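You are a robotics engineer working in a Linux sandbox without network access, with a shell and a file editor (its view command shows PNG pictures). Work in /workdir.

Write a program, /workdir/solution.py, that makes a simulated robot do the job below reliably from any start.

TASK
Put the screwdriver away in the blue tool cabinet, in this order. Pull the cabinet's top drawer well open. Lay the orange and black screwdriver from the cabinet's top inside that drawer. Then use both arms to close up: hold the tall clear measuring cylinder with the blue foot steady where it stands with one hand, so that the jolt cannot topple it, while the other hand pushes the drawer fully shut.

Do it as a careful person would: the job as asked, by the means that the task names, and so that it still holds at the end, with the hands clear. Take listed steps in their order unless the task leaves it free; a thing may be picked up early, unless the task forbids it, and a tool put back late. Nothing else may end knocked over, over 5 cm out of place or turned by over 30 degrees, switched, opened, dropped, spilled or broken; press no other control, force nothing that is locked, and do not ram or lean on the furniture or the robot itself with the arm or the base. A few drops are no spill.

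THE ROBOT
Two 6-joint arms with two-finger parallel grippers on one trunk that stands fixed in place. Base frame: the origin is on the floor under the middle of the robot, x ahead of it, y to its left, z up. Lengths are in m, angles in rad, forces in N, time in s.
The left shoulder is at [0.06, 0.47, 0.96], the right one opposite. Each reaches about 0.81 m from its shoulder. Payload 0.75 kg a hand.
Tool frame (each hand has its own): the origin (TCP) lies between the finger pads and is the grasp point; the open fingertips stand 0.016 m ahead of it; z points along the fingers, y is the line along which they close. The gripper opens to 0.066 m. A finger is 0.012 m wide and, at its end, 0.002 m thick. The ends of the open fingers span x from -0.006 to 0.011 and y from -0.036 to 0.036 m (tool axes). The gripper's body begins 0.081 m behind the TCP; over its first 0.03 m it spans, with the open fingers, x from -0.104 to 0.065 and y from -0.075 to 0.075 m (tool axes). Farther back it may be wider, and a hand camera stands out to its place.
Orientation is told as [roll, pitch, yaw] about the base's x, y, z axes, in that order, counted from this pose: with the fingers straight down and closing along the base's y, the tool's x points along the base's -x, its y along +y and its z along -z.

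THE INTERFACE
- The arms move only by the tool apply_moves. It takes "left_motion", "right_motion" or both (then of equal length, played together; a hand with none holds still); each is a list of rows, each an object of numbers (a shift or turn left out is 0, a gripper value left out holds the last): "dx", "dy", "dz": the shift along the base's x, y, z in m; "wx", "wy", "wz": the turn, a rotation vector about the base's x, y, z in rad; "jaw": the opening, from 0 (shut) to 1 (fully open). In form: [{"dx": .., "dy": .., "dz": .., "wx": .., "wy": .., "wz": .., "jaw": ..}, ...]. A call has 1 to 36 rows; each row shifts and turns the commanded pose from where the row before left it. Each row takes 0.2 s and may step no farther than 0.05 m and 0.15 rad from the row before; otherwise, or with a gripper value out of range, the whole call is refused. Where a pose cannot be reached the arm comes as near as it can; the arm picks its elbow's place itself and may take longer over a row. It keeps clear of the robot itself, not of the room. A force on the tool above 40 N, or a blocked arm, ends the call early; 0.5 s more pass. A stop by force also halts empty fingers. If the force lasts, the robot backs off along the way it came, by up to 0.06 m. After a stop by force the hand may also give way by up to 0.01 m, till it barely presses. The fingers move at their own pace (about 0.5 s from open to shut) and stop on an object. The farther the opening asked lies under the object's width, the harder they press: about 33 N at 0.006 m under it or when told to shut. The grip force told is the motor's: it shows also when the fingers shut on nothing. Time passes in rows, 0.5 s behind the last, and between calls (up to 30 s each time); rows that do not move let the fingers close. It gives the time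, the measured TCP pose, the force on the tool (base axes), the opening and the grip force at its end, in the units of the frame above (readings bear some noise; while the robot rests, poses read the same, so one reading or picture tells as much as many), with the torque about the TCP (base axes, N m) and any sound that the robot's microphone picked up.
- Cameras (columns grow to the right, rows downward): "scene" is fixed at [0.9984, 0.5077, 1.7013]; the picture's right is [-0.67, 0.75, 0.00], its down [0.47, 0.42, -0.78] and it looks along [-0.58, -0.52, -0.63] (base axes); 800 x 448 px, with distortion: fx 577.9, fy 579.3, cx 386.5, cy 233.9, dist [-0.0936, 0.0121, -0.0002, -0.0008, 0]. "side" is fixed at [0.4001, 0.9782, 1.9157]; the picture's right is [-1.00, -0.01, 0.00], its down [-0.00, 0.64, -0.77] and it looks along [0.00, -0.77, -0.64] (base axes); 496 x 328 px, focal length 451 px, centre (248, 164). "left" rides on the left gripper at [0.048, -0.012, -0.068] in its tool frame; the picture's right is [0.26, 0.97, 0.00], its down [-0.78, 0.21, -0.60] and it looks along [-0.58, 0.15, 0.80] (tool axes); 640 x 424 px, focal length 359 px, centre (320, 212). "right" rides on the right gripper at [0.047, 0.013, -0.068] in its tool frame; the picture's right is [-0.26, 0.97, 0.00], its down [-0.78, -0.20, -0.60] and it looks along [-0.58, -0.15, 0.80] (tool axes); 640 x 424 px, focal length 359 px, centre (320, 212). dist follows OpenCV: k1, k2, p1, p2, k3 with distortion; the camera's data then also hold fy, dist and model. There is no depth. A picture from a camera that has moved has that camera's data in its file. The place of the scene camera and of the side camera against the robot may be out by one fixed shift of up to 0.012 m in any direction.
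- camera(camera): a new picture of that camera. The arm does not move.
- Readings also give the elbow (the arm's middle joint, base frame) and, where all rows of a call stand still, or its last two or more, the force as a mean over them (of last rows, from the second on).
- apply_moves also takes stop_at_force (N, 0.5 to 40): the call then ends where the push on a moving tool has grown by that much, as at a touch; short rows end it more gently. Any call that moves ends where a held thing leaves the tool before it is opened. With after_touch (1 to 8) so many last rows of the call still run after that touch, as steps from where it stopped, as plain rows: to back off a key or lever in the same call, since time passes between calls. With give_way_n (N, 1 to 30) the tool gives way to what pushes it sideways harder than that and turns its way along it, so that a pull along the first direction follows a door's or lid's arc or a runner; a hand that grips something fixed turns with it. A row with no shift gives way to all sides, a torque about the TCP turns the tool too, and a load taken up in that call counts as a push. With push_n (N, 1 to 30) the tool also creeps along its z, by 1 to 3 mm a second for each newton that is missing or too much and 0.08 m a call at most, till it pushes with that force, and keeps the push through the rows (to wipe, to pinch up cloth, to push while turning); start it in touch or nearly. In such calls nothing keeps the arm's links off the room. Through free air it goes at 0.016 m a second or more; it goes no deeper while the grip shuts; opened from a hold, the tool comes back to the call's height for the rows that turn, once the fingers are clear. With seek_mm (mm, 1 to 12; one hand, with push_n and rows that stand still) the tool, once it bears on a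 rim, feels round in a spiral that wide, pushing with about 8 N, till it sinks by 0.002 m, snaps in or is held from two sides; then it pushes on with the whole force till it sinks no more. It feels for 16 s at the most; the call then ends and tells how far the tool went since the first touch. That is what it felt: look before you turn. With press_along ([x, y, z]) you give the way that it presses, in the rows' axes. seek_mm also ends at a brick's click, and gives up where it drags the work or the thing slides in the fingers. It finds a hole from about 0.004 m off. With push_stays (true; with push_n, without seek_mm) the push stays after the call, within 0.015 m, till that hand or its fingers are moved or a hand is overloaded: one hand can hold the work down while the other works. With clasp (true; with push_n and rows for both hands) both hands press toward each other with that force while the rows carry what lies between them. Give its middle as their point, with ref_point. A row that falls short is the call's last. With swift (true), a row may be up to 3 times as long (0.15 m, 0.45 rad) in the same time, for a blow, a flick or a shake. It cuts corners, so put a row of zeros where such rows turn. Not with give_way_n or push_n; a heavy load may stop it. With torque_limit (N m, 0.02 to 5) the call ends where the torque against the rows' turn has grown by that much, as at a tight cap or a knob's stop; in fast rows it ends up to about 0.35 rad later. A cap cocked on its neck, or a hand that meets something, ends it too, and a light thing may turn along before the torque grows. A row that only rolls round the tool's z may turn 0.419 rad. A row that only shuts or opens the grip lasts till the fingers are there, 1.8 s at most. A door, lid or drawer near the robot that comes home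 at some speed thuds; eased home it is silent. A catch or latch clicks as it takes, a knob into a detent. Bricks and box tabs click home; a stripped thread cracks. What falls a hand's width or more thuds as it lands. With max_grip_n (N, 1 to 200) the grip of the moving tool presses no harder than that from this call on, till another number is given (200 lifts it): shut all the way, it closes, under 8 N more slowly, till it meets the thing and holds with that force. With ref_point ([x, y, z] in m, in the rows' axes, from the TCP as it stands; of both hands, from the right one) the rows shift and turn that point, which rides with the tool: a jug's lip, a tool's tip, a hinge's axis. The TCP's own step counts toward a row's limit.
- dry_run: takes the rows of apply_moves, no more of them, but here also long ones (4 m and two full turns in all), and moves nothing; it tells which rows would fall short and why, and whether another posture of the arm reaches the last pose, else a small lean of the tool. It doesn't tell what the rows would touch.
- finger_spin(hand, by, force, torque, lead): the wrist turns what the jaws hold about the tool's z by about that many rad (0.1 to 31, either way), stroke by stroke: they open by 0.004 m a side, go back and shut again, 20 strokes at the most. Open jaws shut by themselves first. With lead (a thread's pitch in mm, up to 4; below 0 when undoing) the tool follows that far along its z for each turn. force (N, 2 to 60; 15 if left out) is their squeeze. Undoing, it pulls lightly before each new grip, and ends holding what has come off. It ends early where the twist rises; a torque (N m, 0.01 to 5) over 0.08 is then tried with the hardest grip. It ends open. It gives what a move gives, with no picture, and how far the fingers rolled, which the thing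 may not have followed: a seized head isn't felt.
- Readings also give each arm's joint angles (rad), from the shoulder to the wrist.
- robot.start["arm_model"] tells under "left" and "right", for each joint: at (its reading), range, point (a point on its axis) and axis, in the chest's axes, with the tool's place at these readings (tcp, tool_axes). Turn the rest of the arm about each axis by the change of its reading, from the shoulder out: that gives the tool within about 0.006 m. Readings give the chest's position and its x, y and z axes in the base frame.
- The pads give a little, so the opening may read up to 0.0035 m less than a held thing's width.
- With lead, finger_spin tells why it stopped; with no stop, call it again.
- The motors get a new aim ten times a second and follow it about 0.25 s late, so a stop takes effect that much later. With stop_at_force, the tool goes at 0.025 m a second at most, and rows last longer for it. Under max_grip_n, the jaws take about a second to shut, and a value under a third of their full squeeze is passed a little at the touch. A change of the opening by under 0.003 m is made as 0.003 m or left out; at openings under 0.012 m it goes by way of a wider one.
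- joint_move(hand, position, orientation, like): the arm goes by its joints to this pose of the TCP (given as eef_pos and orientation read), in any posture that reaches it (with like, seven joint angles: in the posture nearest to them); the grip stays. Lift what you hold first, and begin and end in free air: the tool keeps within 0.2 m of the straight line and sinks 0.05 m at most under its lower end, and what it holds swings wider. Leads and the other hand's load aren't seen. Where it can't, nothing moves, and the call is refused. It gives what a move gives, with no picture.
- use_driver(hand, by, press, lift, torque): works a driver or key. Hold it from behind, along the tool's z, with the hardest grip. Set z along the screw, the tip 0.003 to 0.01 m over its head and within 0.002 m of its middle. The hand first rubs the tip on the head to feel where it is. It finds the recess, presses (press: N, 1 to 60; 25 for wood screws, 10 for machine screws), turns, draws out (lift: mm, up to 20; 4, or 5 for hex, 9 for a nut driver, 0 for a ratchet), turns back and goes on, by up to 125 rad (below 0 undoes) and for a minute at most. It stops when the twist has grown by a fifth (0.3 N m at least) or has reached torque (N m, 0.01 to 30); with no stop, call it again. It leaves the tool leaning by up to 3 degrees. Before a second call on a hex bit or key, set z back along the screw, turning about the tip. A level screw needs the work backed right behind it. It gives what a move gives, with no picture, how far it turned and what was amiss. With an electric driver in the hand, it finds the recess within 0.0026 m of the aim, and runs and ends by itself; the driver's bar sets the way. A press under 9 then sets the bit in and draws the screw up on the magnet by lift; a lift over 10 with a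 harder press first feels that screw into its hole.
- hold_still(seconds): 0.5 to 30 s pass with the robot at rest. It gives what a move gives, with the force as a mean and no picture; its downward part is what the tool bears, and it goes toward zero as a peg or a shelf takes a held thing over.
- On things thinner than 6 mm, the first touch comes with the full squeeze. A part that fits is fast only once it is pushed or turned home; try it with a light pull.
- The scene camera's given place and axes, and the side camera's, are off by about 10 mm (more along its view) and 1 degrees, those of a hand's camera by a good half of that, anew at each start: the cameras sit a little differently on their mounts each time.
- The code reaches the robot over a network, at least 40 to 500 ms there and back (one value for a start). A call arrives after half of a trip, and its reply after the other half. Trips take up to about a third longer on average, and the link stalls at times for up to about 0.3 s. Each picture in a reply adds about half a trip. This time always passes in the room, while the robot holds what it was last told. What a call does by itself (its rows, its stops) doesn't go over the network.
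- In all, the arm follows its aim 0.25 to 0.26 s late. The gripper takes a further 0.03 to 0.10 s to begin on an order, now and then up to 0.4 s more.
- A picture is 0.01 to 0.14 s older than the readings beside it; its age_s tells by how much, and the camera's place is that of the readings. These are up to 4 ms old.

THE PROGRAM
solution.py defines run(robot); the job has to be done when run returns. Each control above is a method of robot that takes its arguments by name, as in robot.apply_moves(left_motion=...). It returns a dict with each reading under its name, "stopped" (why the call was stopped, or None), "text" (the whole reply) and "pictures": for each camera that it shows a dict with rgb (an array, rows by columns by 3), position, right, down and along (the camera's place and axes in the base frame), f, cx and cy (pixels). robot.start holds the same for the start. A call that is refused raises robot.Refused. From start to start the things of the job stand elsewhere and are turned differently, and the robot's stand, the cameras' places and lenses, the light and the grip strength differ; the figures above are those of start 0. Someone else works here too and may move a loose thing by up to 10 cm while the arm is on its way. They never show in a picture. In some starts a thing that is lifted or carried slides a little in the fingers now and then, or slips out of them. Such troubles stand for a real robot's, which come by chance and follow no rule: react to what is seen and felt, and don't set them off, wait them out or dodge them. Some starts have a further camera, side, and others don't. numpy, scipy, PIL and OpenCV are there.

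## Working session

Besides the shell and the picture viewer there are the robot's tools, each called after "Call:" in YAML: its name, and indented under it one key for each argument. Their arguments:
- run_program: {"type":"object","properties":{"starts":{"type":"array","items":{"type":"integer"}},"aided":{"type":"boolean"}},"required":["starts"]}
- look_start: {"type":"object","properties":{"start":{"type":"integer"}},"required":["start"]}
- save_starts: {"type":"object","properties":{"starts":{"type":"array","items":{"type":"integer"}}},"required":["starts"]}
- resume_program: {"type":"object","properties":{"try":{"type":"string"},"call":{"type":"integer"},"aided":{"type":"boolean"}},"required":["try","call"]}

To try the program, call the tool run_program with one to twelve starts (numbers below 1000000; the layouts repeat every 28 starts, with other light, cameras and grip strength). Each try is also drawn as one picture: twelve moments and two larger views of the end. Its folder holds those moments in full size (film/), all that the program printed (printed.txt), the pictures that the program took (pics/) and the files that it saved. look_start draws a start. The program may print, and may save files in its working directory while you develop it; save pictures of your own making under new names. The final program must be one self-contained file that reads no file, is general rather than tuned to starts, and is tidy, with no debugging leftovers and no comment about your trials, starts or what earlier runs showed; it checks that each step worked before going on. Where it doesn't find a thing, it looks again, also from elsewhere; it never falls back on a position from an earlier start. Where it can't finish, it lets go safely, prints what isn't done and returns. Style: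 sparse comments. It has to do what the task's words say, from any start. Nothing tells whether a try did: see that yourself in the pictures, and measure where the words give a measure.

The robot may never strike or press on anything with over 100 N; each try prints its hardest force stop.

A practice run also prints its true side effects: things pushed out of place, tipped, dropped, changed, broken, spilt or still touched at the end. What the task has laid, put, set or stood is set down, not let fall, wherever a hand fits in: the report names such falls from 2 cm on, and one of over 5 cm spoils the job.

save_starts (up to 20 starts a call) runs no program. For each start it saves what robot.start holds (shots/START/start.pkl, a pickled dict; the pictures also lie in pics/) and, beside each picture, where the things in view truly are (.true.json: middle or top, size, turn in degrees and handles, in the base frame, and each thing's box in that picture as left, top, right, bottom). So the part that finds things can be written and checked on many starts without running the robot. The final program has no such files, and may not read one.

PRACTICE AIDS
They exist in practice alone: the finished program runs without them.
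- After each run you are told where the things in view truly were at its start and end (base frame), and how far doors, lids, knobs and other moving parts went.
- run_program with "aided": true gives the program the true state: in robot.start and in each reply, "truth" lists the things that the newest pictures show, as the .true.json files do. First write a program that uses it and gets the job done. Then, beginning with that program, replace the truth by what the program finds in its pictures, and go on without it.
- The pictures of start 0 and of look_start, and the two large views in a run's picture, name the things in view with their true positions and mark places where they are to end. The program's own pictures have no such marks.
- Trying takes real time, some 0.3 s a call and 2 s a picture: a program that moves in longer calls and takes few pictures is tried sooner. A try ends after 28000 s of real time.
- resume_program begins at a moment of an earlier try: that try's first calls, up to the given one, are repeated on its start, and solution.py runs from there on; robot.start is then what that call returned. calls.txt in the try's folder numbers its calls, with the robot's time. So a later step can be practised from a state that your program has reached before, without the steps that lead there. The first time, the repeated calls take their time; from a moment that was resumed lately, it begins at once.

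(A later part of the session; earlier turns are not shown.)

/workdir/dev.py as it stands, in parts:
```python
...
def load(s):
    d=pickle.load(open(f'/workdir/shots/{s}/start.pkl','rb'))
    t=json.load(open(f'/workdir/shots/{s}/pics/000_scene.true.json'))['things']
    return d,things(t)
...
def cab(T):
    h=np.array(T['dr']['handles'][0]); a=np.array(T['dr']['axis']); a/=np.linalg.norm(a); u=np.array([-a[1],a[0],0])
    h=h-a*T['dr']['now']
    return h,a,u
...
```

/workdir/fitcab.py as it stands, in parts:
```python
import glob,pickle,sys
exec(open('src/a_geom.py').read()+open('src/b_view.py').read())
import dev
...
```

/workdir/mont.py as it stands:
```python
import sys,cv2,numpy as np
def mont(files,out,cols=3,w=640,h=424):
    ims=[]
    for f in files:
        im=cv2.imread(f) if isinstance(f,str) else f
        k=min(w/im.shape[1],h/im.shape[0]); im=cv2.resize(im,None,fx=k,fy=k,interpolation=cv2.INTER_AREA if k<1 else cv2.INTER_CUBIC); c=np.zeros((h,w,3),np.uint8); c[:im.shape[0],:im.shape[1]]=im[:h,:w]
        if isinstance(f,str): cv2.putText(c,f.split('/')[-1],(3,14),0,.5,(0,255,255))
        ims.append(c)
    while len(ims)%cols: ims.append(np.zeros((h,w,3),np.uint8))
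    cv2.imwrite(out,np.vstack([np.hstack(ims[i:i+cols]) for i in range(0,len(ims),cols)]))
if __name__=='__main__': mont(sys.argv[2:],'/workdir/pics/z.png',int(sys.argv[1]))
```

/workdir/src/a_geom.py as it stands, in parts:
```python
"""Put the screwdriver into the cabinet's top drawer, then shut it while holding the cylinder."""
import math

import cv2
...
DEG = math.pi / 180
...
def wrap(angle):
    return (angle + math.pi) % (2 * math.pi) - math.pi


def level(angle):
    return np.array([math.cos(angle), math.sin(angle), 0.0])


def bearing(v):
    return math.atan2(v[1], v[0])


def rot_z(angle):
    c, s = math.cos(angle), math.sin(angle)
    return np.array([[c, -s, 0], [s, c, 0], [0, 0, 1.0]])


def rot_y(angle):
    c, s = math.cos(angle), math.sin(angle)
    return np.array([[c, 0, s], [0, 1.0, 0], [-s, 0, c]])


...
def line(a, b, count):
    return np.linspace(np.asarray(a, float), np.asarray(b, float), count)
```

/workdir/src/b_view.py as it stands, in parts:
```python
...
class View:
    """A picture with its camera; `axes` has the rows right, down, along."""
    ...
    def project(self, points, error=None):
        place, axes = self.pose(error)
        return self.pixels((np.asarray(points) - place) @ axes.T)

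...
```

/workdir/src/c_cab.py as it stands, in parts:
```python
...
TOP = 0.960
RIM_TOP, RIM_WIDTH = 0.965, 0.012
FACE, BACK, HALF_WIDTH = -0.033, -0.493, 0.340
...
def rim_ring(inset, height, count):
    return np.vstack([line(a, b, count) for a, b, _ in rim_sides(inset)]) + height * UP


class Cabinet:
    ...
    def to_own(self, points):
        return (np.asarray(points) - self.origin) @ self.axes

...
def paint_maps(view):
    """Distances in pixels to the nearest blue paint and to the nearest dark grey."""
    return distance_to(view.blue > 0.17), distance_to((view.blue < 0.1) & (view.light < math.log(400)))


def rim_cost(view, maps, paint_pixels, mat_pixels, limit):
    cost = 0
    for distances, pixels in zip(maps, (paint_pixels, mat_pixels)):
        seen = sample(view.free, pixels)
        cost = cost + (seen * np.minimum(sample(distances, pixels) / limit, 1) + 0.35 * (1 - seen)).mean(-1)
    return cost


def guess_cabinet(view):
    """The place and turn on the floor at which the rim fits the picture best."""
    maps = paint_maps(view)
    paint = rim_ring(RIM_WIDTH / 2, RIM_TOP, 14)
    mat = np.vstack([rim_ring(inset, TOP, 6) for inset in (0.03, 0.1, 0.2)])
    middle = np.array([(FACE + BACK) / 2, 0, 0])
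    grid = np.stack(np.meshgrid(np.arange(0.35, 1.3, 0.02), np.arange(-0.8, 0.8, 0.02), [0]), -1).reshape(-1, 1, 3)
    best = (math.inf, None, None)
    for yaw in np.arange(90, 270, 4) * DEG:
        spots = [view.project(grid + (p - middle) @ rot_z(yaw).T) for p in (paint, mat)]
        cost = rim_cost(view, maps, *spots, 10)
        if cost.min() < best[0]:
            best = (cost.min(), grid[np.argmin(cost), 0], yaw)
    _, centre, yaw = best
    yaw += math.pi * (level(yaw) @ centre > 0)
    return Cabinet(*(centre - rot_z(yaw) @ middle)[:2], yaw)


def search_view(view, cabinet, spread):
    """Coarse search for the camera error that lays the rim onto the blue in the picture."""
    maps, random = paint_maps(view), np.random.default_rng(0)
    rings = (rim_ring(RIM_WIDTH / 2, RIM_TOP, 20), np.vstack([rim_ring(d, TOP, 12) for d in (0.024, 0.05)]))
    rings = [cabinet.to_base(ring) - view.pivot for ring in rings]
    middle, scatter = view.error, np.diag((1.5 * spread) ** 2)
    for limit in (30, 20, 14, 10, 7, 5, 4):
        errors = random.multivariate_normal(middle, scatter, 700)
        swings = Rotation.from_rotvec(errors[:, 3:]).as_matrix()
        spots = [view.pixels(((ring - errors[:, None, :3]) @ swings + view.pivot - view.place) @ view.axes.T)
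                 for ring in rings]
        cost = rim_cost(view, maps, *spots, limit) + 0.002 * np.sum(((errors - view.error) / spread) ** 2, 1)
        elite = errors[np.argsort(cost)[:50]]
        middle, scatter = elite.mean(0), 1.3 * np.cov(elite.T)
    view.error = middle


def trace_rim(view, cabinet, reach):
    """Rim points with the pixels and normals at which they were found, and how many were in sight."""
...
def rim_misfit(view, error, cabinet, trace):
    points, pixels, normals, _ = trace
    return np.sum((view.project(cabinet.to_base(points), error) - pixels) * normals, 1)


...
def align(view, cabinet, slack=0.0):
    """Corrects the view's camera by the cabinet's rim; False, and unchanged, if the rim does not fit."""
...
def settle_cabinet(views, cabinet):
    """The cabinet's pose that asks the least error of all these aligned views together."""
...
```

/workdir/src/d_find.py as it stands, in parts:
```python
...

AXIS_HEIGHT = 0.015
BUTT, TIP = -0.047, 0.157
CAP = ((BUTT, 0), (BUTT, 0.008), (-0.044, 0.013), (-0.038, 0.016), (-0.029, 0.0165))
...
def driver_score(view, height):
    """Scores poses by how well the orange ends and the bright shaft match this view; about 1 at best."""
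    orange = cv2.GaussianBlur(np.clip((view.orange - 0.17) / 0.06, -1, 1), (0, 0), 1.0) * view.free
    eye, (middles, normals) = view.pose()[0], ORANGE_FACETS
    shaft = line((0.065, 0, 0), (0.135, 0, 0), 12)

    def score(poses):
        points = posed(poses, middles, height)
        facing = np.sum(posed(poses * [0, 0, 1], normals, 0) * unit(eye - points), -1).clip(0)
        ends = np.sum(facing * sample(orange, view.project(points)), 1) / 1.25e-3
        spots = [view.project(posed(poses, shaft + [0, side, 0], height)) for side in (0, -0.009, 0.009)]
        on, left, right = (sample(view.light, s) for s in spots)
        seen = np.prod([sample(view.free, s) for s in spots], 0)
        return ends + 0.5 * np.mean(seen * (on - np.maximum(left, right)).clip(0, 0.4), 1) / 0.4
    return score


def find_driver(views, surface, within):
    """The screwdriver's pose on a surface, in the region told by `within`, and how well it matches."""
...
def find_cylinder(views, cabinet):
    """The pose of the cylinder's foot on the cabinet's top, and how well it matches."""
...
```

```bash
cd /workdir; python3 - <<'EOF'
import re
s=open('src/c_cab.py').read()
a=s.index('def guess_cabinet'); b=s.index('def search_view')
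s=s[:a]+'''def guess_cabinets(view):
    """A few places and turns on the floor at which the rim roughly fits the picture."""
    maps = paint_maps(view)
    paint = rim_ring(RIM_WIDTH / 2, RIM_TOP, 12)
    mat = np.vstack([rim_ring(inset, TOP, 4) for inset in (0.04, 0.15)])
    middle = np.array([(FACE + BACK) / 2, 0, 0])
    grid = np.stack(np.meshgrid(np.arange(0.35, 1.25, 0.025), np.arange(-0.75, 0.76, 0.025), [0]), -1).reshape(-1, 1, 3)
    fits, guesses = [], []
    for yaw in np.arange(90, 270, 5) * DEG:
        spots = [view.project(grid + (p - middle) @ rot_z(yaw).T) for p in (paint, mat)]
        cost = rim_cost(view, maps, *spots, 14)
        fits += [(cost[k], grid[k, 0], yaw) for k in np.argsort(cost)[:20]]
    for _, centre, yaw in sorted(fits, key=lambda fit: fit[0]):
        yaw += math.pi * (level(yaw) @ centre > 0)
        guess = Cabinet(*(centre - rot_z(yaw) @ middle)[:2], yaw)
        if all(np.linalg.norm(guess.origin - g.origin) + 0.3 * abs(wrap(yaw - g.yaw)) > 0.12 for g in guesses):
            guesses.append(guess)
            if len(guesses) == 4:
                break
    return guesses


'''+s[b:]
s+='''

def locate_cabinet(views, guesses):
    """Of the guesses, refined, the one whose rim is found best in the views; None if none is found."""
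    best = (0, None, None)
    for cabinet in guesses:
        trials = [copy.copy(view) for view in views]
        aligned = [view for view in trials if align(view, cabinet, 0.04)]
        if aligned:
            cabinet = settle_cabinet(aligned, cabinet)
            traces = [(view, trace_rim(view, cabinet, 3)) for view in aligned]
            score = sum(np.sum(abs(rim_misfit(v, v.error, cabinet, t)) < 1.5) - 0.5 * t[3] for v, t in traces)
            if score > best[0]:
                best = (score, cabinet, aligned)
    return best[1:]
'''
open('src/c_cab.py','w').write(s)
s=open('src/a_geom.py').read().replace('import math\n','import copy\nimport math\n'); open('src/a_geom.py','w').write(s)
s=open('src/d_find.py').read()
s=s.replace("AXIS_HEIGHT = 0.015\n","AXIS_HEIGHT, AXIS_SLOPE = 0.015, 0.05\n")
s=s.replace("    shaft = line((0.065, 0, 0), (0.135, 0, 0), 12)\n","    middles, shaft = (p @ rot_y(AXIS_SLOPE).T for p in (middles, line((0.065, 0, 0), (0.135, 0, 0), 12)))\n")
open('src/d_find.py','w').write(s)
EOF
cat > testfixed.py <<'EOF'
import pickle,sys,time
exec(''.join(open(f'src/{f}.py').read() for f in('a_geom','b_view','c_cab','d_find')))
import dev
from mont import mont
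def ontop(cab):
    def f(p):
        q=cab.to_own(p); return (q[:,0]<FACE+.01)&(q[:,0]>BACK)&(abs(q[:,1])<HALF_WIDTH)
    return f
for s in range(40):
    d,T=dev.load(s); h,a,u=dev.cab(T); out=f'{s:2d}'; tc=Cabinet(*h[:2],bearing(a))
    for c in('scene','side'):
        v=View(d['pictures'][c]); t0=time.time(); cab,vs=locate_cabinet([v],guess_cabinets(v)); t1=time.time()
        if cab is None: out+=' | NONE'; continue
        e=(cab.origin[:2]-h[:2])*1000; ey=wrap(cab.yaw-bearing(a))/DEG
        out+=f' | {np.hypot(*e):3.0f} {ey:5.1f}'
        pose,sc=find_driver(vs,TOP,ontop(cab)); cy,s2=find_cylinder(vs,cab)
        out+=' sd none       ' if pose is None else f" sd {sc:.2f} {np.linalg.norm(cab.to_own(np.r_[pose[:2],0])[:2]-tc.to_own(T['sd']['handles'][0])[:2])*1000:3.0f} {wrap(pose[2]-cab.yaw+tc.yaw-T['sd']['yaw']*DEG)/DEG:4.0f}"
        out+=' cy none' if cy is None else f" cy {s2:.2f} {np.linalg.norm(cab.to_own(np.r_[cy[:2],0])[:2]-tc.to_own(T['cy']['centre'])[:2])*1000:3.0f}"
    print(out,round(t1-t0,1))
EOF
python3 testfixed.py
```

```text
 0 |  23  -0.1 sd 0.79   2    0 cy 0.77   1 |  11  -0.5 sd 0.77   3   -1 cy 0.61   3 1.2
 1 |  12  -0.3 sd 0.80   2    1 cy 0.61   3 |   8  -0.0 sd 0.65   1   -1 cy 0.63   3 1.1
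 2 |  22  -0.2 sd 0.94   1    0 cy 0.53   7 |   9  -0.4 sd 0.82   3   -0 cy 0.66   3 1.1
 3 |  13   0.2 sd 0.99   2    0 cy 0.70   2 |  25   0.1 sd 0.91   5   -0 cy 0.69   2 1.7
 4 |  11  -0.9 sd 1.12   1    1 cy 0.69   2 |   7   0.7 sd 1.05   2   -1 cy 0.76   2 1.5
 5 |   4   0.0 sd 1.06   5    0 cy 0.65   5 |  14   0.0 sd 0.92   5    1 cy 0.54   3 1.5
 6 |  10   0.1 sd 0.76   7    1 cy 0.38   3 |   6  -0.0 sd 1.18   5    1 cy 0.59   2 1.0
 7 |  13   0.3 sd 0.71   1   -0 cy 0.62   2 |   8  -0.1 sd 1.22   3   -0 cy 0.50   3 1.1
 8 |  22  -0.2 sd 1.21   3   -0 cy 0.63   4 |   7  -0.5 sd 0.93   1    0 cy 0.48   0 1.8
 9 |  22  -0.2 sd 0.88   4    0 cy 0.57   3 |  21   0.6 sd 1.28   2   -0 cy 0.61   1 1.0
10 |  21  -0.5 sd 0.86   1   -0 cy 0.65   1 |  19  -0.3 sd 0.68   3   -2 cy 0.39   1 1.1
11 |  26  -0.1 sd 1.24   2    1 cy 0.71   3 |   9   0.0 sd 1.06   1   -0 cy 0.76   0 1.1
12 |  14  -0.5 sd 0.61   2    0 cy 0.54   6 |  10   0.3 sd 0.63   2   -1 cy 0.52   4 1.1
13 |  25   2.1 sd 1.06   2   -0 cy 0.66   3 |   6   0.0 sd 0.95   5   -2 cy 0.57   0 1.1
14 |   5  -0.3 sd 0.85   1   -1 cy 0.66   3 |  17   0.7 sd 0.87   2    0 cy 0.59   3 1.1
15 |  11   1.0 sd 0.97   3   -0 cy 0.63   3 |  17  -0.8 sd 0.81   4    0 cy 0.71   3 1.0
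16 |   7   0.8 sd 1.16   1    1 cy 0.56   2 | NONE 1.2
17 |  24  -0.1 sd 1.11   1   -0 cy 0.70   2 |  18  -0.4 sd 0.72   4   -2 cy 0.50   2 1.2
18 |  17  -0.3 sd 0.79   2   -1 cy 0.56   5 |  20   0.4 sd 0.71   6    1 cy 0.51   2 1.2
19 |  11  -0.1 sd 0.75   1   -1 cy 0.64   3 |  13   0.4 sd 0.80   2   -0 cy 0.48   1 1.0
20 |  15   0.3 sd 1.19   2    0 cy 0.69   1 |  10  -0.3 sd 1.21   1   -0 cy 0.59   1 1.1
21 |   8   0.3 sd 0.80   1   -1 cy 0.67   3 |  10   0.1 sd 1.07   0   -2 cy 0.64   1 1.1
22 |  16  -0.3 sd 1.18   2   -0 cy 0.76   2 |  11   0.2 sd 0.82   3    0 cy 0.61   1 1.2
23 |  15  -0.5 sd 1.09   1   -1 cy 0.65   1 |  21   0.8 sd 0.81   5    1 cy 0.58   3 1.1
24 |  36  -0.6 sd 1.22   4    0 cy 0.66   3 |  22   0.1 sd 0.70   2   -1 cy 0.72   2 1.1
25 |   4  -0.0 sd 0.81   3    0 cy 0.56   3 |  20   0.7 sd 0.83   3   -1 cy 0.70   1 1.0
26 |  16   0.6 sd 0.74   1    0 cy 0.61   3 |  10   0.4 sd 0.86   2   -2 cy 0.55   4 1.0
27 |  22  -0.5 sd 1.21   0    1 cy 0.63   1 |  21   0.3 sd 0.56   6   -1 cy 0.59   4 1.1
28 |  11  -0.1 sd 0.99   3   -1 cy 0.74   3 |  17  -0.0 sd 0.43   0   -0 cy 0.66   3 1.0
29 |  19  -0.2 sd 0.89   4   -0 cy 0.63   5 |  16   0.3 sd 0.76   9   -1 cy 0.47   5 1.1
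30 |   5   0.2 sd 1.12   0    1 cy 0.55   6 |   5   0.7 sd 0.09   7   -0 cy 0.33  10 1.1
31 |   9   0.5 sd 0.85   1    0 cy 0.58   2 |  11   0.1 sd 0.76   6    0 cy 0.57   1 1.1
32 |  15   0.1 sd 1.16   2   -1 cy 0.64   1 |  14   0.1 sd 1.02   6    0 cy 0.57   5 1.1
33 |  24   1.2 sd 0.97   3    0 cy 0.66   2 |   6   0.2 sd 0.69   2    1 cy 0.49   2 1.1
34 |  12  -0.5 sd 0.97   4    1 cy 0.56   3 |   4   0.0 sd 0.89   7    1 cy 0.50   2 1.6
35 |   3   0.2 sd 0.97   1   -1 cy 0.69   1 |   6   0.3 sd 0.90   3    1 cy 0.70   3 1.4
36 |  13  -0.4 sd 1.33   1    0 cy 0.64   2 |  25   0.7 sd 0.71   6   -0 cy 0.50   4 1.3
37 |  39   1.4 sd 1.06   3   -0 cy 0.71   1 | NONE 1.1
38 |  35  -0.5 sd 0.88   4   -1 cy 0.73   2 |  14  -0.5 sd 0.67   3    1 cy 0.55   5 1.2
39 |  10  -0.4 sd 1.20   2    0 cy 0.56   1 |   5   0.0 sd 1.08   1    1 cy 0.60   1 1.2
```

```bash
cd /workdir; ls runs/005_start16/pics runs/004_start16/pics | grep -v json | tr '\n' ' '; cat exp/e3.py | head -60; python3 mont.py 3 $(ls runs/005_start16/pics/*.png | tail -9)
```

```text
runs/004_start16/pics: 021_left.png 022_right.png 025_left.png 026_right.png 035_left.png 036_right.png 037_scene.png 039_right.png 041_right.png 044_right.png  runs/005_start16/pics: 048_right.png 050_right.png 052_right.png 055_right.png 057_right.png 060_right.png 062_right.png 064_right.png 067_right.png 068_scene.png 069_side.png def run(robot):
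    b = Bot(robot)
    try:
        h = np.array([0.522, 0.185, 0.912]); a = unit([-1, 1, 0]); u = unit([-1, -1, 0])
        b.rows('left', (0, 0, 0))
        p = h + u * .45 + a * .13; p[2] = 1.0
        b.go('right', p, tool(D(70), D(55)))
        p[2] = .875
        b.go('right', p, tool(D(70), D(45)))
        for i in range(9):
            r = b.rows('left', a * .02, step=.01, stop_at_force=12); b.cam('right'); print(truth(b.log[-1][1])['dr']['now'])
            if r['stopped']: break
        b.cam('scene'); b.cam('side')
    finally:
        b.save()
```

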